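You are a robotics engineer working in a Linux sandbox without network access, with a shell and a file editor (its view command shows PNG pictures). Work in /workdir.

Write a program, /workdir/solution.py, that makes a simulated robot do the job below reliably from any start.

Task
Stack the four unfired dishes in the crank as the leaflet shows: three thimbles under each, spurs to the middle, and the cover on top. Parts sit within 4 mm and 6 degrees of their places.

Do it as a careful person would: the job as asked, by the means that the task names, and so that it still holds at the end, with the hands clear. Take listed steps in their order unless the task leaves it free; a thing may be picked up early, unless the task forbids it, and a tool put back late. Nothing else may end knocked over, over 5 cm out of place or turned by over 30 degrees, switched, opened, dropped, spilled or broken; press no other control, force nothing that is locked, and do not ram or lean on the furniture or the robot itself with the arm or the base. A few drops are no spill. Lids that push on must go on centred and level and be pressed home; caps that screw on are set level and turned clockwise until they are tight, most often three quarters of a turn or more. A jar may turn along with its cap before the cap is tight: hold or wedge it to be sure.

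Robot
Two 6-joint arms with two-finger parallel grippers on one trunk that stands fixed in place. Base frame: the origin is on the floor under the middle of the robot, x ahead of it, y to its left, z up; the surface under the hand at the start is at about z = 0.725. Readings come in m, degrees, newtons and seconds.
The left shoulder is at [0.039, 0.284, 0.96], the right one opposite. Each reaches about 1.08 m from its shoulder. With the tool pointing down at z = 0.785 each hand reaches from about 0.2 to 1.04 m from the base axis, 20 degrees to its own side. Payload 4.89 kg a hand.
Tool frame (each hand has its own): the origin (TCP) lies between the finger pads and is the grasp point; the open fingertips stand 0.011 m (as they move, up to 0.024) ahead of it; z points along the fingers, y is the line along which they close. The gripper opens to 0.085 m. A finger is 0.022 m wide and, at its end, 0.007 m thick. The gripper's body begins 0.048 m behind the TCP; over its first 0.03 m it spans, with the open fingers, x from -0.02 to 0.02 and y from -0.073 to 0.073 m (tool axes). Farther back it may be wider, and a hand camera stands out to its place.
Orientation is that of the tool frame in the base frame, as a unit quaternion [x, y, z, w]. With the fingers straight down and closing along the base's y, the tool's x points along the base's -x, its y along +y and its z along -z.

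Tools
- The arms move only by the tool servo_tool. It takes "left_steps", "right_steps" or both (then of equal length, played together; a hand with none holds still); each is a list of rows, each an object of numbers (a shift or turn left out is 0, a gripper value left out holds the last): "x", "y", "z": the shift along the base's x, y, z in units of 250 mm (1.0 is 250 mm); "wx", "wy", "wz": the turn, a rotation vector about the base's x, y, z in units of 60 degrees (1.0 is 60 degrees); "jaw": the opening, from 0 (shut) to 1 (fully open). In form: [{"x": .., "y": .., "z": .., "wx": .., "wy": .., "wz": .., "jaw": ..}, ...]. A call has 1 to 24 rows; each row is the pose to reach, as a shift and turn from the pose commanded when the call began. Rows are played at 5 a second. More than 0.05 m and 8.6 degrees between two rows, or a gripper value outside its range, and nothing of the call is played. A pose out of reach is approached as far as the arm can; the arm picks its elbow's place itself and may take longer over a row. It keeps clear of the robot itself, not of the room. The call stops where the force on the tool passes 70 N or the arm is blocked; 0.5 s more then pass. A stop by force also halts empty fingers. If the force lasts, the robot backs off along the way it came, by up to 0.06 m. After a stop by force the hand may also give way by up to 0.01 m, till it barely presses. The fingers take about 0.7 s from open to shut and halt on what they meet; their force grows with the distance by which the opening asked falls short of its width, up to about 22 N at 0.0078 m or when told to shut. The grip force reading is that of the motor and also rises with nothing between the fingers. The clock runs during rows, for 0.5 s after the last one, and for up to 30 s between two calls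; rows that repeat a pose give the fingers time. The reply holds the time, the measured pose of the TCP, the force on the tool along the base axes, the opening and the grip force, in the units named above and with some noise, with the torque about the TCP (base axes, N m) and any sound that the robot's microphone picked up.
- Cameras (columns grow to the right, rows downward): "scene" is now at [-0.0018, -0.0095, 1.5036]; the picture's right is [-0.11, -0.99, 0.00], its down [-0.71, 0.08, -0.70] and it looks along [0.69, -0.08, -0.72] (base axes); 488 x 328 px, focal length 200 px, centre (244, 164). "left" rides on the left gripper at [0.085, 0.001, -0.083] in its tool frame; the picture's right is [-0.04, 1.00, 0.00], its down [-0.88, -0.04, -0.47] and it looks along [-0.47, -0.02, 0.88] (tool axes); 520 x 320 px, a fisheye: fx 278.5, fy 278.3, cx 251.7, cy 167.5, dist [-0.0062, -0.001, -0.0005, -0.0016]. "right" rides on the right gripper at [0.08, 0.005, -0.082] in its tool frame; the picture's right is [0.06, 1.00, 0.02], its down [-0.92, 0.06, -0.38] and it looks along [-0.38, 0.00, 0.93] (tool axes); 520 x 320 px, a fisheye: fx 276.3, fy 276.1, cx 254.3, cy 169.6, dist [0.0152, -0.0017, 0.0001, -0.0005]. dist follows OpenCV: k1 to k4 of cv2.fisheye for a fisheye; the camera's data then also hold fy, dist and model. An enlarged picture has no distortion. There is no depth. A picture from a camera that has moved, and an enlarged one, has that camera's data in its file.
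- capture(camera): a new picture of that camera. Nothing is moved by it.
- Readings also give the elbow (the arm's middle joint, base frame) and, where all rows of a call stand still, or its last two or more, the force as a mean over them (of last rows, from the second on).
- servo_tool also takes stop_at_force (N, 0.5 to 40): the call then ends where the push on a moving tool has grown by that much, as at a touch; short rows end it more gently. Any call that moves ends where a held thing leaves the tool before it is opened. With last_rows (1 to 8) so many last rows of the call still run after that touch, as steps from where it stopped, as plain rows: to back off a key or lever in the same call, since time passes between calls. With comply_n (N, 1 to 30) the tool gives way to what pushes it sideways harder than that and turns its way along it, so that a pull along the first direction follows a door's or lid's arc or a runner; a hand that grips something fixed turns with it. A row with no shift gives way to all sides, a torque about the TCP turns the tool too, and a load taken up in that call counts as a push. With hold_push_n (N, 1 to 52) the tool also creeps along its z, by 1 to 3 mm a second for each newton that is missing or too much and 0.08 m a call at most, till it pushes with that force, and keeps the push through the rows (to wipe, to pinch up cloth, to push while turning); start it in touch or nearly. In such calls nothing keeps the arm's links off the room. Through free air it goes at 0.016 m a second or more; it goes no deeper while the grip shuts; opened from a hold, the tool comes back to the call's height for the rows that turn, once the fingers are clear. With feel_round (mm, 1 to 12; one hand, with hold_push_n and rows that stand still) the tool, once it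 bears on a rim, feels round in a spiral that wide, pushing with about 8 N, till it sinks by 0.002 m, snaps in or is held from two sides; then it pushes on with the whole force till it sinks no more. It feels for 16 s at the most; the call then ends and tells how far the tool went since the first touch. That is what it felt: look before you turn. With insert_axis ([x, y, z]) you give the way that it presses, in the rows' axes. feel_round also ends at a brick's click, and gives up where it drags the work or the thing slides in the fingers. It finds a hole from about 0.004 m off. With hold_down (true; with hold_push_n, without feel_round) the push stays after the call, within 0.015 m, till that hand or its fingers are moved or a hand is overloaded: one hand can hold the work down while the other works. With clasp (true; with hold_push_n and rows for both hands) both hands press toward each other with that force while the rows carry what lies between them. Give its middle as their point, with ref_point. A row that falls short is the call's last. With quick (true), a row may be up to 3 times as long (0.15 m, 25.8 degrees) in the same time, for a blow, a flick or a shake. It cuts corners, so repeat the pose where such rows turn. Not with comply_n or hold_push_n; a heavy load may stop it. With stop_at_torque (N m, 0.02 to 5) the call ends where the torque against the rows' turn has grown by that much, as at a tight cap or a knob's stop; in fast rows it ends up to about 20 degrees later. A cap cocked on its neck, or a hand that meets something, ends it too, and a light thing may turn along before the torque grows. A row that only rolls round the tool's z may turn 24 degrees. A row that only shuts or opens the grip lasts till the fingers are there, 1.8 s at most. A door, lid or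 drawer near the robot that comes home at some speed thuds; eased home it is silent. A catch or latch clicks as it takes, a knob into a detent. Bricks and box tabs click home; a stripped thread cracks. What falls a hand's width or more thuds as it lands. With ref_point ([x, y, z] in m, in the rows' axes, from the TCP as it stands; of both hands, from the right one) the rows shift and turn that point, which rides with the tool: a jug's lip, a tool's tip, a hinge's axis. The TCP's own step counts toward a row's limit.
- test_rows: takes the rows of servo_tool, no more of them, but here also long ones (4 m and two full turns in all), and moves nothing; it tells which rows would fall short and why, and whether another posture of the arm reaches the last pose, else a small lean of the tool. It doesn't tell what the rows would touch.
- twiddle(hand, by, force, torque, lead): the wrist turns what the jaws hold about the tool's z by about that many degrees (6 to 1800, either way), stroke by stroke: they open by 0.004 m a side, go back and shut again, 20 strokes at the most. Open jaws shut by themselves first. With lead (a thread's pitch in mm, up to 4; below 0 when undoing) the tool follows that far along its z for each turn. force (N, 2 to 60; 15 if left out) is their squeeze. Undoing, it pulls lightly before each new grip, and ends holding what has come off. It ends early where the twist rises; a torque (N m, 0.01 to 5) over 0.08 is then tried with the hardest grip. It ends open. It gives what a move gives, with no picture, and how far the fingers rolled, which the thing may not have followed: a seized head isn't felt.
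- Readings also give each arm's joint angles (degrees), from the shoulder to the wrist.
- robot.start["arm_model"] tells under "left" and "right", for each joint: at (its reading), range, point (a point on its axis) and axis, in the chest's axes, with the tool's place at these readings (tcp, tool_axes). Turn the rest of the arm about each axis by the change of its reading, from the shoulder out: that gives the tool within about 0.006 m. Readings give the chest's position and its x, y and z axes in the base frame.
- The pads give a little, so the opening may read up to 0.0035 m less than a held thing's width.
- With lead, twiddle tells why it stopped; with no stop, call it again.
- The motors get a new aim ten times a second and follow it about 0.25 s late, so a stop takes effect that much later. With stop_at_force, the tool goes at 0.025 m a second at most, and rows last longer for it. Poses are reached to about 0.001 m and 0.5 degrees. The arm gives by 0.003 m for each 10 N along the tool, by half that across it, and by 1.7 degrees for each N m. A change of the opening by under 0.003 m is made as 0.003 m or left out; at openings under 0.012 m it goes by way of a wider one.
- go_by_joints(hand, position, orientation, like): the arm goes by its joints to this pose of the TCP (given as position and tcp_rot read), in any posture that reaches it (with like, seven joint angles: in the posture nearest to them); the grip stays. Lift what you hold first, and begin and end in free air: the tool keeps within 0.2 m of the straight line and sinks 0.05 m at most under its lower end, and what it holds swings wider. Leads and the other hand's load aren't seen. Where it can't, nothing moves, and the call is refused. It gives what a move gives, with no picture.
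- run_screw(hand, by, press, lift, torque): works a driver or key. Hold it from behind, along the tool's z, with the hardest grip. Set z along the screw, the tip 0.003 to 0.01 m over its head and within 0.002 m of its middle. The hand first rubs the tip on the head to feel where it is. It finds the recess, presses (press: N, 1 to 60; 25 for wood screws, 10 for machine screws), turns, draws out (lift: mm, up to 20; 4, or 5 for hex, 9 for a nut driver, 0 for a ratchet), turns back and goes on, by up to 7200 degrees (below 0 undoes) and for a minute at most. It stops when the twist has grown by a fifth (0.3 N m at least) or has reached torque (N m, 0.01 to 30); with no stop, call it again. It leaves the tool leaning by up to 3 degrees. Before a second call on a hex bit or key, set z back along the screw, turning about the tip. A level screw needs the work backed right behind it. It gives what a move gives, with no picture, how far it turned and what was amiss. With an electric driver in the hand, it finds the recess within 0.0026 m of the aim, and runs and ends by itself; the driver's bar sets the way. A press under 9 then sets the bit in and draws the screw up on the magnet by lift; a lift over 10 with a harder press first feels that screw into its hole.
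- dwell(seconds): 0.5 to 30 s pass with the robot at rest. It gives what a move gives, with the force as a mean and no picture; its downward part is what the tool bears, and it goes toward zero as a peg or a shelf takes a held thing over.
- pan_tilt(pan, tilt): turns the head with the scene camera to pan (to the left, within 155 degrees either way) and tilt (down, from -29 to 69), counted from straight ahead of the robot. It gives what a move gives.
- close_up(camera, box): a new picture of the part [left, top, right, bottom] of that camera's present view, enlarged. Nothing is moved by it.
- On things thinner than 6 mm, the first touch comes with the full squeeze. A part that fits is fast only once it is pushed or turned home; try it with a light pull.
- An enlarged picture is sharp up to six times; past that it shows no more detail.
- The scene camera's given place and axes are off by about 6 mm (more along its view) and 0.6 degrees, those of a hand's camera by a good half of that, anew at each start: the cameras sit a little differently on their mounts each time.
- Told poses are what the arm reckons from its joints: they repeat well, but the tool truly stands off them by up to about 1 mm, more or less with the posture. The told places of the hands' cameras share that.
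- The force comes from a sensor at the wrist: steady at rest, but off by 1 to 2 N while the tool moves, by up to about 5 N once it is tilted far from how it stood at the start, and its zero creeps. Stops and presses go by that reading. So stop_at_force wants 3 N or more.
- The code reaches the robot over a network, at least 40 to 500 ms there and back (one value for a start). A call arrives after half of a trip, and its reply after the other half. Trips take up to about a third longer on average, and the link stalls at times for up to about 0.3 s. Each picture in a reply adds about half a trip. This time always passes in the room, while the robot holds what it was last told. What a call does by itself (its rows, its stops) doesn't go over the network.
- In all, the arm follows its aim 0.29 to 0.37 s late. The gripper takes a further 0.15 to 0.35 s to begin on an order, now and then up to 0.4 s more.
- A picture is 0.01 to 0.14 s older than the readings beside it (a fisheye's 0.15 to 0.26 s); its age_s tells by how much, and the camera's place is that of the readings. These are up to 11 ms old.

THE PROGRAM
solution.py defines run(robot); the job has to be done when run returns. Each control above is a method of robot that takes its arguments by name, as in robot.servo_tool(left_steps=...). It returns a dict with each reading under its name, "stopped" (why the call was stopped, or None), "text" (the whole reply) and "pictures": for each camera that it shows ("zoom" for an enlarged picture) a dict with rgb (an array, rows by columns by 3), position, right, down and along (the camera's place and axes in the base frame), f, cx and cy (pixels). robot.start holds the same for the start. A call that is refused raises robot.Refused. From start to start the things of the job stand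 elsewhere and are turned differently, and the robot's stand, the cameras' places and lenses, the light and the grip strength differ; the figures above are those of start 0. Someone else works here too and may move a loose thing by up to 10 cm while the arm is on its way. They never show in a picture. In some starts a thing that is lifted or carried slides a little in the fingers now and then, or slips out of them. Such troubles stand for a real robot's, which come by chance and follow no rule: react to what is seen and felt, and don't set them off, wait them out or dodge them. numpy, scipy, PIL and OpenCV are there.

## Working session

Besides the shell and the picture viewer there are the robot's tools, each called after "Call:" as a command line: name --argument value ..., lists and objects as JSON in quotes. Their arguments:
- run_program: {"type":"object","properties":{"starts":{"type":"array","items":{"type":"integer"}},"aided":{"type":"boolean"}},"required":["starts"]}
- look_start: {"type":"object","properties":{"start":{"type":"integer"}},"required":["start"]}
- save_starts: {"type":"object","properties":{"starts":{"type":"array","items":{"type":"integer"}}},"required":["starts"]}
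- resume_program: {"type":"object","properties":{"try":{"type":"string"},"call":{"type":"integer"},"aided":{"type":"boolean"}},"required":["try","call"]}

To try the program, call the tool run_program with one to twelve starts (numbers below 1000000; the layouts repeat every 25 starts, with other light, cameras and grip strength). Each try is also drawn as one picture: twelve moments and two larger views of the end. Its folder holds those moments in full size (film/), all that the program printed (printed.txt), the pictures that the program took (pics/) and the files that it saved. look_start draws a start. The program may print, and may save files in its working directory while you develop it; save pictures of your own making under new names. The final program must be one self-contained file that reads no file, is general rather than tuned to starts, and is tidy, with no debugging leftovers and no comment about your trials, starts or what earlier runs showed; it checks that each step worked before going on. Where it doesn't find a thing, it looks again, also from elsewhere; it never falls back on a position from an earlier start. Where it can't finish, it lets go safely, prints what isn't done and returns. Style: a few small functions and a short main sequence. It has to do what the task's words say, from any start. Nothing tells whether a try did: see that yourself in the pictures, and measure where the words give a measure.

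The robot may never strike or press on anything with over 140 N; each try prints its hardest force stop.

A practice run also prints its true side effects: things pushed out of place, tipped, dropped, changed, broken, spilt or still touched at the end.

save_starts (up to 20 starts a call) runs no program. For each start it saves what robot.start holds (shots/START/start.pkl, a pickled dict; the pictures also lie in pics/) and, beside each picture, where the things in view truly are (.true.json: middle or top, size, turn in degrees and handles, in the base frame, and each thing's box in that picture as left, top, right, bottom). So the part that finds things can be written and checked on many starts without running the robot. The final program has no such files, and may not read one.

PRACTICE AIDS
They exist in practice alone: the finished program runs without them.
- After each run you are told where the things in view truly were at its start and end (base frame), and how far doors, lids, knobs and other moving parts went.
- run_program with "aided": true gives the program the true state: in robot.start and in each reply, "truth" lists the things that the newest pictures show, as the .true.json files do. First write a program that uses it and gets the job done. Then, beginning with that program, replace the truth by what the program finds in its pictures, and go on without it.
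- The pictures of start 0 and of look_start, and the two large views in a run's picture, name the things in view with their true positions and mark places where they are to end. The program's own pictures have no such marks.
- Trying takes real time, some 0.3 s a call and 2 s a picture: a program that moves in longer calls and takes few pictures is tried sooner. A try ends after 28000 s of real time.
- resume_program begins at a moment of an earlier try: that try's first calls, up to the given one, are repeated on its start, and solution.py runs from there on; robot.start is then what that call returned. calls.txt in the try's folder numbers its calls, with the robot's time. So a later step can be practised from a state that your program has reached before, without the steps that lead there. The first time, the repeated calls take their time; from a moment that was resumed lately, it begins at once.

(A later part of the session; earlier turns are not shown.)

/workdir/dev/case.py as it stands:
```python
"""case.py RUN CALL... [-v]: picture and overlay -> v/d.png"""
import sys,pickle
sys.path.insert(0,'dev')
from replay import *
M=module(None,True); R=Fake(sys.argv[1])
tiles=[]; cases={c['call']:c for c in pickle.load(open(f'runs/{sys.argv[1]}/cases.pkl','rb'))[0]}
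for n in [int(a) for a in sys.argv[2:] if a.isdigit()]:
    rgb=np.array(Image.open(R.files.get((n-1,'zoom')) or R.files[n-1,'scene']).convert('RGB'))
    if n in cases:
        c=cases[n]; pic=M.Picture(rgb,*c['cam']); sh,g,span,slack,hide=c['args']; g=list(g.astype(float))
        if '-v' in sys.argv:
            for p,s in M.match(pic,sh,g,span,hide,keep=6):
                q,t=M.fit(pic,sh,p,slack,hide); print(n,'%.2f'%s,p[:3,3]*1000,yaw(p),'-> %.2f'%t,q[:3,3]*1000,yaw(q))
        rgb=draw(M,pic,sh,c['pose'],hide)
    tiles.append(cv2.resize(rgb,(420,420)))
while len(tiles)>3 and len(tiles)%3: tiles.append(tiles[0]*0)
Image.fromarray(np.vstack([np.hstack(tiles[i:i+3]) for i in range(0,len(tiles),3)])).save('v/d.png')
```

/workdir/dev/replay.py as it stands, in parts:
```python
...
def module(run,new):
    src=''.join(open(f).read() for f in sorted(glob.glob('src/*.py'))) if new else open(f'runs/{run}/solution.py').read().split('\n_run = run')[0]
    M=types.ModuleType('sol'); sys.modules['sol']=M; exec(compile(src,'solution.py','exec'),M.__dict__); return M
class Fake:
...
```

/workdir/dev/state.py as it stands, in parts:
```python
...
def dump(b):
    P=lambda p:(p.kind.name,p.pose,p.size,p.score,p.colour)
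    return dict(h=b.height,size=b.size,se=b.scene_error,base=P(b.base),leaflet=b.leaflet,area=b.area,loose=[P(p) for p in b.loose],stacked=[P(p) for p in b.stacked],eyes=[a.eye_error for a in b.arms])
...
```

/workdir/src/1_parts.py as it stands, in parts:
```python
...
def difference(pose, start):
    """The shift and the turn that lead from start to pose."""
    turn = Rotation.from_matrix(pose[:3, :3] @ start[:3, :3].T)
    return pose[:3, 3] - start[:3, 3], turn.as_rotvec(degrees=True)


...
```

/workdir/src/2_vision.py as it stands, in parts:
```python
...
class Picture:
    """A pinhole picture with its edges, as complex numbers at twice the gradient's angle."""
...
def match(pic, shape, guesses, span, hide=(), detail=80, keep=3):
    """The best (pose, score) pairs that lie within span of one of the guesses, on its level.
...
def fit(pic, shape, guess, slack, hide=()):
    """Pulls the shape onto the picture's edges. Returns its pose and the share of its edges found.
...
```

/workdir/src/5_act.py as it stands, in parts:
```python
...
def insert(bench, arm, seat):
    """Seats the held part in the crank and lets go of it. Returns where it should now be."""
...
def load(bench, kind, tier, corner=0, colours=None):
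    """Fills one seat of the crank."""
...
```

```bash
cd /workdir && grep -B1 -E 'MISHAP' runs/029_start80/trace.txt | cut -c1-120; python3 dev/case.py 029_start81 524 529 532 603 608 616 -v | awk 'c[$1]++<4'
```

```text
  #454 t=1109.7 l [772.1  87.2 926.4] F [-0.2, -0.2, -0.7] w 0.0 TEST DROP
!! #454 MISHAP the left hand did not get there: test drop
--
  #504 t=1249.8 r [795.3 132.8 927.1] F [0.5, -0.1, -0.4] w 0.0 stopped in row 4 (right hand): the held thing left the t
!! #504 MISHAP the right hand did not get there: test drop
524 4.10 [ 827.8 -160.9  847.5] -95.4 -> 0.77 [ 827.8 -160.7  847.8] -95.4
524 3.91 [ 827.8 -160.7  844.5] -95.4 -> 0.58 [ 827.8 -161.1  844.8] -95.3
524 3.67 [ 827.9 -162.9  841.5] -95.4 -> 0.61 [ 828.  -162.4  843.8] -95.7
524 3.45 [ 827.9 -164.   838.5] -95.4 -> 0.58 [ 827.8 -162.7  843.2] -95.2
529 3.81 [ 823.2 -117.2  829. ] -95.4 -> 0.58 [ 823.1 -116.6  830.8] -95.3
529 3.60 [ 823.3 -119.   826. ] -95.4 -> 0.56 [ 823.  -117.1  830. ] -95.1
529 3.58 [ 823.1 -116.2  832. ] -95.4 -> 0.57 [ 822.9 -116.4  831.2] -95.1
529 3.38 [ 823.1 -114.7  835. ] -95.4 -> 0.71 [ 823.1 -115.   834.7] -95.6
532 3.79 [ 829.1 -169.9  847.7] -95.1 -> 0.57 [ 829.2 -169.4  848.9] -95.1
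532 3.59 [ 829.2 -171.7  844.8] -95.1 -> 0.58 [ 829.3 -170.8  847.8] -95.4
532 3.41 [ 829.  -170.   841.7] -95.1 -> 0.60 [ 829.1 -169.7  846.5] -95.6
532 3.34 [ 829.3 -172.8  841.8] -95.1 -> 0.55 [ 829.1 -171.1  847.1] -94.9
603 3.50 [ 806.3 -212.1  847.8] 24.7 -> 0.80 [ 806.  -212.2  848. ] 24.7
603 3.40 [ 806.5 -212.2  844.8] 24.7 -> 0.62 [ 806.4 -212.3  845.1] 23.8
603 3.33 [ 808.2 -212.6  841.8] 24.7 -> 0.60 [ 807.7 -212.3  844.2] 25.3
603 3.28 [ 809.3 -212.3  838.8] 24.7 -> 0.59 [ 808.  -212.3  843.7] 25.3
608 3.19 [ 764.5 -204.   826. ] 24.7 -> 0.52 [ 762.9 -203.9  830.3] 27.0
608 3.16 [ 764.7 -204.   829.1] 24.8 -> 0.43 [ 764.1 -203.9  829.7] 24.6
608 3.09 [ 761.5 -203.4  828.9] 24.7 -> 0.56 [ 760.7 -203.4  831.7] 23.9
608 3.00 [ 760.5 -203.2  831.9] 24.7 -> 0.57 [ 760.6 -203.3  832. ] 23.7
616 3.04 [ 760.7 -203.2  834.7] 24.6 -> 0.54 [ 759.8 -203.   836.8] 25.0
616 3.04 [ 764.  -203.7  831.9] 24.7 -> 0.44 [ 762.5 -203.2  835.2] 24.7
616 2.93 [ 764.5 -203.8  828.9] 24.7 -> 0.43 [ 764.  -203.4  833.3] 25.0
616 2.91 [ 763.8 -203.7  835. ] 24.8 -> 0.41 [ 763.1 -203.4  836.3] 24.5
```

View /workdir/v/d.png

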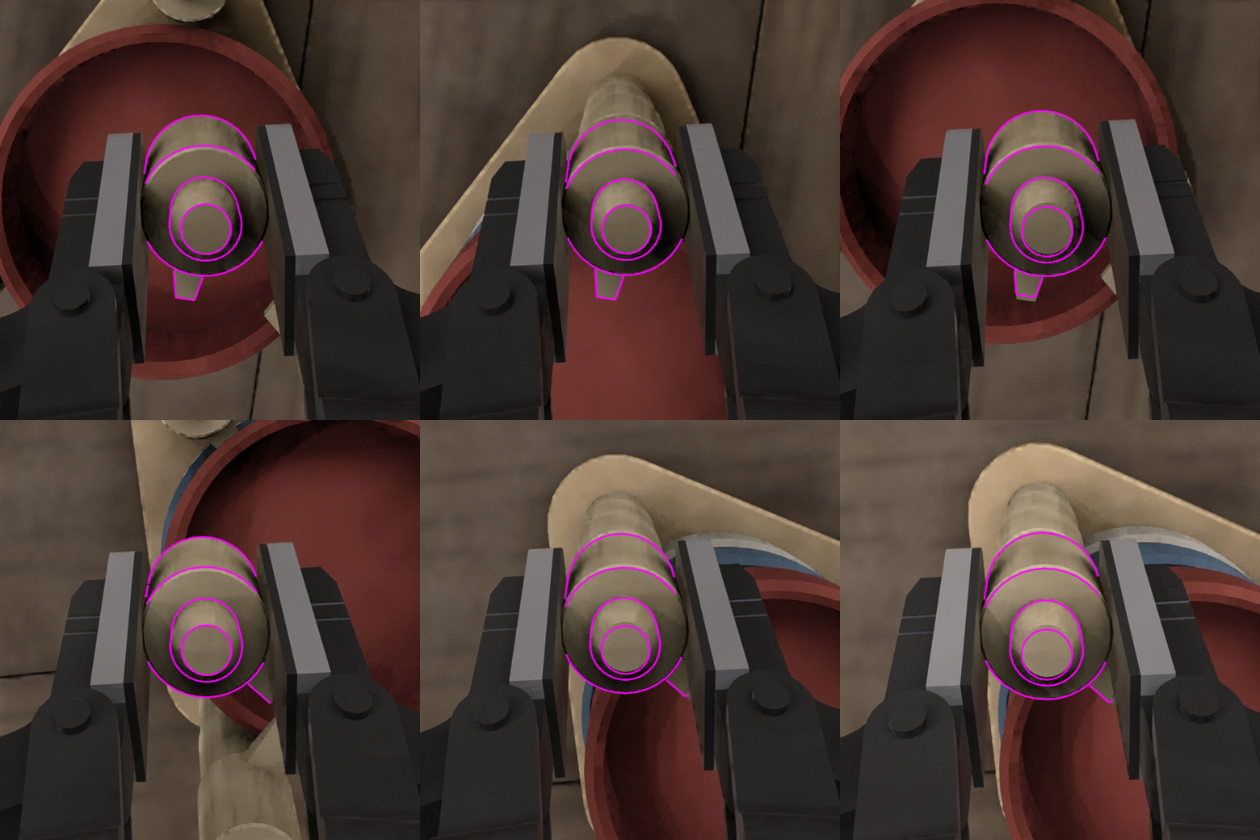

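```bash
cd /workdir && cat > dev/hold.py <<'E'
import sys,pickle
sys.path.insert(0,'dev')
from replay import *
cv2.setNumThreads(1)
M=module(None,True); out=[]
for run in sys.argv[2:]:
    R=Fake(run)
    for c in pickle.load(open(f'runs/{run}/cases.pkl','rb'))[0]:
        d,t=M.difference(c['pose'],c['prior'])
        odd=np.linalg.norm(d)>(.001 if c['who']=='check_hold' else .002) or np.linalg.norm(t[:2])>1.5 or c['score']<0.62
        if c['who'] not in ('check_hold','pick','inspect') or not odd or c['score']==0: continue
        pic=M.Picture(np.array(Image.open(R.files[c['call']-1,'zoom']).convert('RGB')),*c['cam']); sh,g,span,slack,hide=c['args']
        rough=M.match(pic,sh,list(g.astype(float)),span,hide,keep=8)
        res=[(s,*M.fit(pic,sh,p,slack,hide)) for p,s in rough]
        out.append(dict(run=run,call=c['call'],who=c['who'],kind=c['kind'],prior=c['prior'],res=res,same=M.fit(pic,sh,c['prior'],slack,hide)))
pickle.dump(out,open(sys.argv[1],'wb'))
E
export OMP_NUM_THREADS=1 OPENBLAS_NUM_THREADS=1
python3 dev/hold.py v/h1.pkl $(ls runs | grep -E '^02[69]') & python3 dev/hold.py v/h2.pkl $(ls runs | grep -E '^02[78]'); wait
cat > dev/hold2.py <<'E'
import sys,pickle
sys.path.insert(0,'dev')
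from replay import *
M=module(None,True); H=pickle.load(open('v/h1.pkl','rb'))+pickle.load(open('v/h2.pkl','rb'))
def d(p,c): s,t=M.difference(p,c['prior']); return '%4.1f/%4.1f'%(np.linalg.norm(s)*1000,np.linalg.norm(t[:2]))
print(len(H))
for c in H:
    old=max(c['res'][:3],key=lambda r:r[0]*r[2]); new=max(c['res'],key=lambda r:r[0]*r[2]**2); s=c['same']
    far=lambda a,b:np.linalg.norm(M.difference(a,b)[0])>.001
    if far(old[1],new[1]) or far(new[1],s[0]): print(c['run'][:3],c['run'][9:],c['call'],c['who'][:2],c['kind'][0],'old',d(old[1],c),'%.2f'%old[2],'new',d(new[1],c),'%.2f'%new[2],'same',d(s[0],c),'%.2f'%s[1])
E
python3 dev/hold2.py
```

```text
429
026 25 81 ch t old  0.7/ 2.0 0.64 new  0.7/ 2.0 0.64 same  1.3/ 0.6 0.42
026 25 269 ch t old  4.1/ 1.0 0.66 new  4.1/ 1.0 0.66 same  2.8/ 0.4 0.54
026 25 315 ch d old  3.3/ 0.2 0.93 new  3.3/ 0.2 0.93 same  2.2/ 6.8 0.49
026 25 407 ch d old  2.0/ 0.5 0.88 new  2.0/ 0.5 0.88 same  2.8/ 3.5 0.77
026 26 131 pi t old  2.6/ 4.6 0.58 new  2.6/ 4.6 0.58 same  1.5/ 2.0 0.29
026 26 198 ch t old  4.4/ 0.6 0.80 new  4.4/ 0.6 0.80 same  0.6/ 0.5 0.27
026 26 220 ch d old  5.5/ 4.0 0.87 new  5.5/ 4.0 0.87 same  3.4/ 5.3 0.40
026 26 409 ch d old  2.4/ 0.9 0.85 new  2.4/ 0.9 0.85 same  2.5/ 2.3 0.66
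026 26 436 ch t old  4.3/ 1.2 0.83 new  4.3/ 1.2 0.83 same  0.4/ 0.7 0.32
026 26 503 ch d old  2.1/ 0.9 0.86 new  2.1/ 0.9 0.86 same  2.3/ 1.1 0.79
026 28 125 ch d old  2.4/ 0.2 0.95 new  2.4/ 0.2 0.95 same  3.2/ 4.6 0.53
026 28 178 ch t old  3.6/ 0.4 0.74 new  3.6/ 0.4 0.74 same  1.2/ 0.9 0.41
026 33 121 ch d old  2.7/ 0.1 0.92 new  2.7/ 0.1 0.92 same  2.1/ 3.3 0.55
026 33 218 ch d old  3.0/ 0.0 0.90 new  3.0/ 0.0 0.90 same  2.3/ 9.0 0.34
026 34 184 ch t old  4.0/ 1.2 0.63 new  4.1/ 1.0 0.65 same  0.8/ 1.6 0.28
026 34 232 ch t old 12.1/ 7.7 0.79 new 12.1/ 7.7 0.79 same  0.5/ 0.7 0.24
026 34 260 ch d old  2.2/ 0.2 0.94 new  2.2/ 0.2 0.94 same  2.3/ 1.9 0.82
026 34 354 ch d old  1.9/ 0.7 0.93 new  1.9/ 0.7 0.93 same  2.5/ 3.3 0.79
026 34 409 ch t old  3.4/ 1.1 0.71 new  3.4/ 1.1 0.71 same  1.1/ 1.2 0.38
026 35 329 ch d old  1.7/ 0.6 0.90 new  1.7/ 0.6 0.90 same  2.8/ 3.3 0.80
026 35 345 in t old  2.1/ 0.0 0.75 new  2.1/ 0.0 0.75 same  0.5/ 0.0 0.16
026 37 166 ch d old  3.3/ 0.5 0.90 new  3.3/ 0.5 0.90 same  1.7/ 5.8 0.41
026 37 263 pi t old  3.9/ 1.5 0.58 new  3.9/ 1.5 0.58 same  0.4/ 2.0 0.57
026 37 294 pi t old  1.1/ 2.9 0.81 new  1.1/ 2.9 0.81 same  0.4/ 1.7 0.58
026 37 438 ch d old  3.3/ 5.0 0.83 new  3.3/ 5.0 0.83 same  1.7/ 1.0 0.60
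029 79 265 ch d old  1.8/ 1.4 0.88 new  1.8/ 1.4 0.88 same  2.8/ 3.2 0.75
029 79 363 pi t old  2.6/ 1.3 0.61 new  2.6/ 1.3 0.61 same  2.1/ 3.0 0.37
029 79 439 ch d old  2.9/ 0.4 0.93 new  2.9/ 0.4 0.93 same  2.2/ 2.2 0.65
029 79 587 pi t old  1.5/ 3.2 0.72 new  1.5/ 3.2 0.72 same  2.3/ 1.7 0.62
029 79 592 ch t old  1.4/ 5.5 0.61 new  1.4/ 5.5 0.61 same  0.6/ 0.2 0.57
029 80 135 ch d old  2.2/ 0.3 0.91 new  2.2/ 0.3 0.91 same  3.5/ 3.3 0.79
029 80 379 ch t old  1.3/ 1.9 0.60 new  1.3/ 1.9 0.60 same  0.2/ 0.1 0.69
029 80 428 ch d old  3.2/ 2.6 0.81 new  3.2/ 2.6 0.81 same  1.1/ 6.4 0.49
029 81 173 pi t old  1.5/ 4.1 0.59 new  1.5/ 4.1 0.59 same  0.6/ 1.6 0.68
029 81 199 ch t old  2.4/ 1.1 0.68 new  2.4/ 1.1 0.68 same  0.7/ 0.8 0.65
029 81 212 ch t old  1.8/ 1.1 0.65 new  1.8/ 1.1 0.65 same  0.6/ 1.2 0.57
029 81 500 ch t old  4.1/ 1.2 0.55 new  0.6/ 0.3 0.75 same  0.5/ 0.1 0.77
029 81 529 ch t old  4.5/ 0.4 0.58 new  0.4/ 0.2 0.71 same  0.4/ 0.2 0.71
029 81 532 ch t old  1.6/ 1.8 0.57 new  1.6/ 1.8 0.57 same  0.6/ 0.4 0.57
029 81 537 ch t old  1.7/ 1.9 0.60 new  1.7/ 1.9 0.60 same  0.5/ 0.2 0.54
029 81 540 ch t old  1.9/ 1.9 0.59 new  1.9/ 1.9 0.59 same  0.2/ 0.1 0.58
029 81 545 ch t old  1.3/ 1.8 0.59 new  1.3/ 1.8 0.59 same  0.6/ 0.4 0.52
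029 81 548 ch t old  1.5/ 1.9 0.58 new  1.5/ 1.9 0.58 same  0.3/ 0.8 0.59
029 81 608 ch t old  3.3/ 1.4 0.56 new  0.3/ 0.2 0.73 same  0.3/ 0.2 0.73
029 81 611 ch t old  1.8/ 0.3 0.65 new  1.8/ 0.3 0.65 same  0.5/ 0.1 0.62
029 81 632 ch t old  4.8/ 1.0 0.57 new  0.3/ 0.0 0.69 same  0.3/ 0.0 0.69
029 81 689 ch d old  1.6/ 1.0 0.93 new  1.6/ 1.0 0.93 same  1.1/ 2.0 0.87
029 82 106 in t old  2.2/ 1.0 0.71 new  2.2/ 1.0 0.71 same  2.7/ 0.9 0.36
029 82 115 ch t old  1.1/ 0.2 0.73 new  1.1/ 0.2 0.73 same  1.4/ 1.0 0.34
029 82 162 ch d old  0.8/ 2.8 0.83 new  0.8/ 2.8 0.83 same  1.4/ 1.5 0.88
029 82 185 in d old  2.1/ 1.1 0.96 new  2.1/ 1.1 0.96 same  2.6/ 9.7 0.67
029 82 186 in t old  2.0/ 0.0 0.72 new  2.0/ 0.0 0.72 same  0.3/ 0.0 0.20
029 82 338 ch d old  1.2/ 1.9 0.91 new  1.2/ 1.9 0.91 same  3.2/ 3.6 0.75
029 82 365 pi t old  2.1/ 1.4 0.55 new  2.1/ 1.4 0.55 same  0.2/ 0.1 0.15
029 82 370 ch t old  0.8/ 5.6 0.79 new  0.8/ 5.6 0.79 same  2.7/ 0.9 0.40
029 82 546 ch d old  2.1/ 0.6 0.88 new  2.1/ 0.6 0.88 same  3.0/ 3.0 0.78
029 83 120 pi t old  2.3/ 2.1 0.46 new  2.3/ 2.1 0.46 same  1.3/ 3.6 0.68
029 83 145 pi t old  1.6/ 3.2 0.63 new  1.6/ 3.2 0.63 same  3.3/ 1.3 0.51
029 83 212 ch d old  1.9/ 0.5 0.90 new  1.9/ 0.5 0.90 same  3.4/ 3.6 0.72
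029 83 405 ch d old  2.4/ 0.3 0.87 new  2.4/ 0.3 0.87 same  2.1/ 2.5 0.60
029 84 178 pi t old  3.1/ 1.4 0.49 new  3.1/ 1.4 0.49 same  1.4/ 1.6 0.25
029 84 303 ch d old  1.8/ 0.8 0.86 new  1.8/ 0.8 0.86 same  1.7/ 1.0 0.81
029 84 456 pi t old  4.0/ 1.7 0.65 new  4.0/ 1.7 0.65 same  2.1/ 0.2 0.37
029 84 550 in t old  2.6/ 0.9 0.76 new  2.6/ 0.9 0.76 same  0.9/ 0.5 0.59
029 85 113 in t old  2.4/ 0.9 0.75 new  2.4/ 0.9 0.75 same  7.9/ 2.3 0.39
029 85 136 in t old  2.4/ 0.0 0.77 new  2.4/ 0.0 0.77 same  0.2/ 0.0 0.22
029 85 137 in t old  3.3/ 0.0 0.75 new  3.3/ 0.0 0.75 same  0.6/ 0.0 0.29
029 85 253 in t old  2.7/ 0.0 0.69 new  2.7/ 0.0 0.69 same  0.4/ 0.0 0.21
029 85 254 in t old  3.4/ 0.0 0.74 new  3.4/ 0.0 0.74 same  0.1/ 0.0 0.18
029 85 255 in t old  2.2/ 0.0 0.71 new  2.2/ 0.0 0.71 same  0.5/ 0.0 0.21
029 85 294 ch t old 18.2/ 6.6 0.80 new 18.2/ 6.6 0.80 same  1.6/ 0.8 0.26
029 85 326 in t old  2.9/ 0.0 0.68 new  2.9/ 0.0 0.68 same  0.5/ 0.0 0.17
029 85 337 ch d old  4.2/ 4.5 0.85 new  4.2/ 4.5 0.85 same  0.9/ 4.2 0.33
029 85 413 ch t old  6.9/ 1.0 0.64 new  6.9/ 1.0 0.64 same  3.6/ 1.9 0.30
029 85 424 in t old  3.3/ 0.0 0.66 new  3.3/ 0.0 0.66 same  0.3/ 0.0 0.15
029 85 425 in t old  2.0/ 0.0 0.67 new  2.0/ 0.0 0.67 same  0.9/ 0.0 0.31
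029 85 438 ch d old  2.0/ 1.0 0.91 new  2.0/ 1.0 0.91 same  2.3/ 2.9 0.75
029 85 452 in t old  3.0/ 0.0 0.79 new  3.0/ 0.0 0.79 same  0.2/ 0.0 0.16
029 85 453 in t old  3.1/ 0.0 0.81 new  3.1/ 0.0 0.81 same  0.4/ 0.0 0.22
029 85 454 in t old  2.6/ 0.0 0.78 new  2.6/ 0.0 0.78 same  0.4/ 0.0 0.18
029 87 458 ch d old  2.0/ 0.2 0.90 new  2.0/ 0.2 0.90 same  1.6/ 1.0 0.87
029 87 481 pi t old  4.0/ 1.6 0.65 new  4.0/ 1.6 0.65 same  3.8/ 1.0 0.31
029 87 772 ch d old  2.7/ 0.8 0.93 new  2.7/ 0.8 0.93 same  1.8/ 9.0 0.45
027 30 332 in t old  2.2/ 0.0 0.66 new  2.2/ 0.0 0.66 same  1.3/ 0.0 0.59
027 30 333 in t old  2.1/ 0.0 0.77 new  2.1/ 0.0 0.77 same  2.2/ 0.0 0.46
027 31 77 ch t old  4.6/ 1.7 0.54 new  0.5/ 0.5 0.66 same  0.5/ 0.6 0.65
027 31 147 ch t old  3.6/ 1.4 0.57 new  0.9/ 0.6 0.65 same  0.8/ 0.6 0.65
027 31 155 ch t old  0.9/ 1.8 0.55 new  0.9/ 1.8 0.55 same  3.3/ 0.4 0.62
027 31 168 ch t old  1.4/ 1.8 0.53 new  1.4/ 1.8 0.53 same  3.8/ 1.5 0.64
027 31 171 ch t old  3.6/ 0.2 0.64 new  3.6/ 0.2 0.64 same  0.4/ 0.9 0.52
027 31 215 ch t old  4.0/ 1.1 0.64 new  0.5/ 0.5 0.72 same  0.3/ 0.2 0.73
027 31 287 ch t old  1.1/ 0.7 0.84 new  1.1/ 0.7 0.84 same  2.6/ 0.4 0.48
027 31 308 ch t old  4.7/ 2.0 0.66 new  0.9/ 0.9 0.73 same  1.0/ 1.6 0.37
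027 31 313 ch t old  2.0/ 0.6 0.43 new  5.3/ 8.5 0.47 same  0.7/ 0.5 0.62
027 31 461 ch d old  2.3/ 0.4 0.94 new  2.3/ 0.4 0.94 same  2.2/ 2.0 0.64
027 53 78 ch t old  4.4/ 0.4 0.62 new  0.6/ 0.3 0.79 same  0.6/ 0.3 0.78
027 53 88 in t old  2.0/ 0.4 0.79 new  2.0/ 0.4 0.79 same  1.0/ 0.4 0.25
027 53 228 ch d old  2.9/ 0.2 0.97 new  2.9/ 0.2 0.97 same  2.2/ 2.2 0.66
027 54 78 ch t old  5.4/ 0.7 0.75 new  5.4/ 0.7 0.75 same  1.1/ 1.3 0.35
027 54 178 ch t old  5.7/ 0.5 0.75 new  5.7/ 0.5 0.75 same  1.7/ 1.0 0.28
027 54 248 ch d old  1.3/ 0.6 0.91 new  1.3/ 0.6 0.91 same  1.6/ 2.0 0.81
027 54 339 ch d old  3.3/ 2.5 0.77 new  3.3/ 2.5 0.77 same  2.6/ 5.2 0.47
027 54 365 ch t old  3.7/ 0.4 0.78 new  3.7/ 0.4 0.78 same  2.7/ 1.7 0.45
027 57 348 ch d old  2.6/ 1.0 0.87 new  2.6/ 1.0 0.87 same  2.6/ 4.6 0.68
027 58 79 ch t old  3.4/ 0.6 0.81 new  3.4/ 0.6 0.81 same  0.9/ 1.4 0.48
027 58 170 ch d old  2.4/ 0.0 0.95 new  2.4/ 0.0 0.95 same  1.7/ 3.0 0.59
027 58 322 pi t old  1.7/ 2.5 0.81 new  1.7/ 2.5 0.81 same  1.3/ 0.3 0.41
027 58 536 pi t old  3.1/ 3.5 0.50 new  3.1/ 3.5 0.50 same  1.1/ 0.1 0.40
027 58 542 ch t old  1.5/ 1.6 0.80 new  1.5/ 1.6 0.80 same  1.2/ 0.1 0.62
027 58 560 ch t old  2.3/ 2.9 0.72 new  2.3/ 2.9 0.72 same  1.7/ 2.3 0.42
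027 58 607 ch t old 24.2/ 1.0 0.34 new  8.1/ 4.6 0.57 same  1.1/ 0.9 0.51
027 58 636 pi t old  1.7/ 1.6 0.84 new  1.7/ 1.6 0.84 same  1.8/ 1.6 0.39
027 58 657 ch t old  4.9/ 0.5 0.77 new  4.9/ 0.5 0.77 same  1.8/ 0.5 0.34
027 59 120 ch t old  1.4/ 0.2 0.73 new  1.4/ 0.2 0.73 same  1.4/ 1.5 0.34
027 59 145 ch t old  1.9/ 0.5 0.57 new  1.1/ 0.2 0.71 same  1.2/ 0.2 0.73
027 59 199 ch d old  2.8/ 0.2 0.83 new  2.8/ 0.2 0.83 same  2.7/ 2.4 0.71
027 59 213 in t old  2.1/ 0.0 0.77 new  2.1/ 0.0 0.77 same  0.2/ 0.0 0.19
027 59 214 in t old  2.3/ 0.0 0.75 new  2.3/ 0.0 0.75 same  0.6/ 0.0 0.17
027 59 215 in t old  2.3/ 0.0 0.67 new  2.3/ 0.0 0.67 same  0.1/ 0.0 0.15
027 59 250 ch t old  3.9/ 1.1 0.58 new  3.9/ 1.1 0.58 same  2.0/ 0.7 0.39
027 59 255 ch t old  2.4/ 1.9 0.56 new  2.4/ 1.9 0.56 same  0.3/ 0.2 0.54
027 59 258 ch t old  0.9/ 0.5 0.59 new  0.9/ 0.5 0.59 same  1.8/ 1.1 0.73
027 59 271 ch t old  3.9/ 0.7 0.53 new  0.3/ 0.2 0.70 same  0.3/ 0.2 0.70
027 59 274 ch t old  3.8/ 0.7 0.74 new  3.8/ 0.7 0.74 same  0.3/ 0.2 0.56
027 59 311 in t old  2.1/ 0.0 0.65 new  2.1/ 0.0 0.65 same  0.7/ 0.0 0.22
027 59 352 ch t old  3.6/ 0.4 0.55 new  0.4/ 0.1 0.72 same  0.4/ 0.1 0.72
027 59 355 ch t old  3.4/ 0.4 0.71 new  3.4/ 0.4 0.71 same  0.2/ 0.1 0.50
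027 59 434 in t old  2.5/ 0.0 0.83 new  2.5/ 0.0 0.83 same  0.5/ 0.0 0.18
027 59 435 in t old  2.1/ 0.0 0.86 new  2.1/ 0.0 0.86 same  0.4/ 0.0 0.22
027 59 436 in t old  2.8/ 0.0 0.75 new  2.8/ 0.0 0.75 same  0.1/ 0.0 0.14
027 59 506 in t old  2.3/ 0.0 0.80 new  2.3/ 0.0 0.80 same  0.3/ 0.0 0.17
027 59 536 in t old  2.5/ 0.0 0.77 new  2.5/ 0.0 0.77 same  0.4/ 0.0 0.18
027 59 537 in t old  3.3/ 0.0 0.76 new  3.3/ 0.0 0.76 same  0.2/ 0.0 0.16
027 59 538 in t old  2.5/ 0.0 0.80 new  2.5/ 0.0 0.80 same  0.3/ 0.0 0.21
027 62 154 ch d old  2.2/ 0.1 0.85 new  2.2/ 0.1 0.85 same  2.3/ 1.2 0.34
027 62 240 ch t old  4.1/ 1.8 0.78 new  4.1/ 1.8 0.78 same  1.0/ 0.3 0.33
027 62 264 ch t old  4.4/ 1.2 0.56 new  0.6/ 0.2 0.74 same  0.7/ 0.3 0.71
027 62 453 in t old  2.3/ 0.4 0.82 new  2.3/ 0.4 0.82 same  0.9/ 0.1 0.39
027 62 489 ch d old  2.3/ 0.3 0.87 new  2.3/ 0.3 0.87 same  1.9/ 2.3 0.61
028 36 152 in t old  2.0/ 0.0 0.79 new  2.0/ 0.0 0.79 same  0.3/ 0.0 0.21
028 36 168 ch d old  1.5/ 0.7 0.87 new  1.5/ 0.7 0.87 same  1.0/ 1.6 0.81
028 36 183 in t old  2.5/ 0.0 0.75 new  2.5/ 0.0 0.75 same  0.4/ 0.0 0.20
028 36 184 in t old  2.2/ 0.0 0.71 new  2.2/ 0.0 0.71 same  0.3/ 0.0 0.26
028 36 236 ch t old  5.7/ 1.2 0.74 new  5.7/ 1.2 0.74 same  1.8/ 1.6 0.41
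028 36 248 in t old  2.4/ 0.0 0.70 new  2.4/ 0.0 0.70 same  0.5/ 0.0 0.20
028 36 338 ch t old  5.4/ 0.6 0.69 new  5.4/ 0.6 0.69 same  2.0/ 0.8 0.38
028 36 396 ch d old  4.2/ 4.6 0.83 new  4.2/ 4.6 0.83 same  1.6/ 2.9 0.42
028 36 411 in t old  2.1/ 0.0 0.74 new  2.1/ 0.0 0.74 same  0.3/ 0.0 0.26
028 36 412 in t old  2.3/ 0.0 0.79 new  2.3/ 0.0 0.79 same  0.5/ 0.0 0.25
028 36 509 in t old  2.0/ 0.0 0.82 new  2.0/ 0.0 0.82 same  0.9/ 0.0 0.25
028 50 123 ch d old  2.4/ 0.6 0.94 new  2.4/ 0.6 0.94 same  2.7/ 3.9 0.82
028 50 191 ch t old  2.9/ 0.7 0.71 new  2.9/ 0.7 0.71 same  1.5/ 0.3 0.46
028 50 204 ch t old  1.8/ 0.8 0.71 new  1.8/ 0.8 0.71 same  0.3/ 0.2 0.76
028 50 327 ch d old  1.5/ 0.4 0.89 new  1.5/ 0.4 0.89 same  1.2/ 1.4 0.82
028 50 443 ch d old  4.2/ 5.2 0.94 new  4.2/ 5.2 0.94 same  2.7/ 6.3 0.33
028 52 218 ch t old  6.1/ 0.4 0.74 new  6.1/ 0.4 0.74 same  1.5/ 0.5 0.34
028 52 322 ch t old  1.2/ 0.4 0.54 new  0.4/ 0.4 0.69 same  0.4/ 0.2 0.70
028 52 525 ch d old  3.0/ 0.4 0.91 new  3.0/ 0.4 0.91 same  1.4/ 0.5 0.36
028 55 131 ch d old  3.0/ 1.5 0.85 new  3.0/ 1.5 0.85 same  2.4/ 0.9 0.59
028 55 254 ch t old  5.9/ 0.5 0.71 new  5.9/ 0.5 0.71 same  1.9/ 0.9 0.35
028 55 319 ch d old  1.8/ 0.3 0.92 new  1.8/ 0.3 0.92 same  3.1/ 3.1 0.82
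028 55 356 ch t old  3.8/ 1.2 0.43 new  0.7/ 0.6 0.61 same  0.5/ 0.4 0.62
028 56 139 pi t old  3.3/ 2.2 0.76 new  3.3/ 2.2 0.76 same  1.3/ 0.4 0.29
028 56 173 in t old  2.6/ 0.0 0.72 new  2.6/ 0.0 0.72 same  0.6/ 0.0 0.24
028 56 254 ch d old  3.3/ 0.1 0.93 new  3.3/ 0.1 0.93 same  1.1/ 6.1 0.51
028 56 330 in t old  2.9/ 0.0 0.69 new  2.9/ 0.0 0.69 same  0.2/ 0.0 0.18
028 56 341 ch d old  2.6/ 0.2 0.92 new  2.6/ 0.2 0.92 same  1.4/ 3.7 0.54
028 56 424 in t old  2.2/ 0.0 0.73 new  2.2/ 0.0 0.73 same  1.1/ 0.0 0.26
028 56 454 in t old  2.4/ 0.0 0.75 new  2.4/ 0.0 0.75 same  0.5/ 0.0 0.19
028 58 114 pi t old  1.6/ 3.2 0.76 new  1.6/ 3.2 0.76 same  0.9/ 1.2 0.32
028 58 180 pi t old  2.5/ 1.9 0.72 new  2.5/ 1.9 0.72 same  2.7/ 1.8 0.34
028 58 256 ch t old  4.7/ 0.7 0.84 new  4.7/ 0.7 0.84 same  2.6/ 0.8 0.40
028 58 315 ch t old  3.5/ 0.5 0.77 new  3.5/ 0.5 0.77 same  1.2/ 1.5 0.39
028 58 384 ch d old  1.9/ 0.2 0.90 new  1.9/ 0.2 0.90 same  3.2/ 2.6 0.80
028 58 495 ch t old  2.7/ 0.7 0.77 new  2.7/ 0.7 0.77 same  0.6/ 0.8 0.38
028 58 520 ch d old  2.3/ 0.1 0.94 new  2.3/ 0.1 0.94 same  2.2/ 3.1 0.69
028 58 565 ch t old  6.0/ 0.2 0.79 new  6.0/ 0.2 0.79 same  2.6/ 0.7 0.46
028 60 169 ch d old  2.6/ 1.5 0.84 new  2.6/ 1.5 0.84 same  2.0/ 5.6 0.58
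028 60 293 ch t old  5.5/ 0.5 0.79 new  5.5/ 0.5 0.79 same  2.3/ 0.8 0.28
028 60 438 in t old  2.2/ 0.0 0.67 new  2.2/ 0.0 0.67 same  0.5/ 0.0 0.19
028 60 488 in t old  2.2/ 0.4 0.73 new  2.2/ 0.4 0.73 same  3.9/ 1.1 0.33
028 61 123 in t old  2.3/ 0.0 0.73 new  2.3/ 0.0 0.73 same  0.5/ 0.0 0.24
028 61 151 in t old  2.6/ 0.0 0.61 new  2.6/ 0.0 0.61 same  0.3/ 0.0 0.14
028 61 152 in t old  2.8/ 0.0 0.73 new  2.8/ 0.0 0.73 same  0.4/ 0.0 0.18
028 61 153 in t old  2.6/ 0.0 0.61 new  2.6/ 0.0 0.61 same  0.4/ 0.0 0.14
028 61 219 in t old  2.4/ 0.0 0.68 new  2.4/ 0.0 0.68 same  0.6/ 0.0 0.20
028 61 232 ch d old  2.4/ 0.6 0.92 new  2.4/ 0.6 0.92 same  2.7/ 3.8 0.82
028 61 246 in t old  2.3/ 0.0 0.67 new  2.3/ 0.0 0.67 same  0.5/ 0.0 0.18
028 61 247 in t old  2.8/ 0.0 0.77 new  2.8/ 0.0 0.77 same  0.5/ 0.0 0.19
028 61 248 in t old  2.5/ 0.0 0.65 new  2.5/ 0.0 0.65 same  0.4/ 0.0 0.18
028 61 424 ch d old  2.7/ 0.4 0.85 new  2.7/ 0.4 0.85 same  1.6/ 8.3 0.43
028 61 438 in t old  2.2/ 0.0 0.70 new  2.2/ 0.0 0.70 same  0.4/ 0.0 0.19
028 61 439 in t old  2.6/ 0.0 0.81 new  2.6/ 0.0 0.81 same  0.4/ 0.0 0.26
028 61 440 in t old  2.2/ 0.0 0.68 new  2.2/ 0.0 0.68 same  0.3/ 0.0 0.18
028 75 110 ch t old  6.0/ 1.2 0.68 new  6.0/ 1.2 0.68 same  0.1/ 0.3 0.40
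028 75 267 in t old  2.7/ 0.0 0.68 new  2.7/ 0.0 0.68 same  0.2/ 0.0 0.21
028 75 268 in t old  2.5/ 0.0 0.71 new  2.5/ 0.0 0.71 same  0.3/ 0.0 0.17
028 75 321 ch t old  9.8/ 1.3 0.77 new  9.8/ 1.3 0.77 same  2.3/ 1.8 0.21
028 75 374 ch t old 12.6/13.6 0.56 new  5.2/ 2.9 0.78 same  3.7/ 1.6 0.33
028 75 379 ch t old  6.8/12.2 0.54 new  6.8/12.2 0.54 same  0.5/ 0.4 0.56
028 75 382 ch t old  1.0/ 1.4 0.76 new  1.0/ 1.4 0.76 same  3.7/ 0.4 0.53
028 75 453 ch d old  2.1/ 1.8 0.91 new  2.1/ 1.8 0.91 same  3.6/ 1.4 0.60
028 76 224 ch d old  2.7/ 0.7 0.87 new  2.7/ 0.7 0.87 same  2.3/ 3.0 0.60
028 76 290 ch t old  1.6/ 0.3 0.84 new  1.6/ 0.3 0.84 same  1.1/ 0.6 0.25
028 78 144 ch d old  3.2/ 0.1 0.91 new  3.2/ 0.1 0.91 same  2.3/ 4.2 0.45
028 78 242 ch d old  2.6/ 0.1 0.92 new  2.6/ 0.1 0.92 same  3.8/ 1.8 0.62
```

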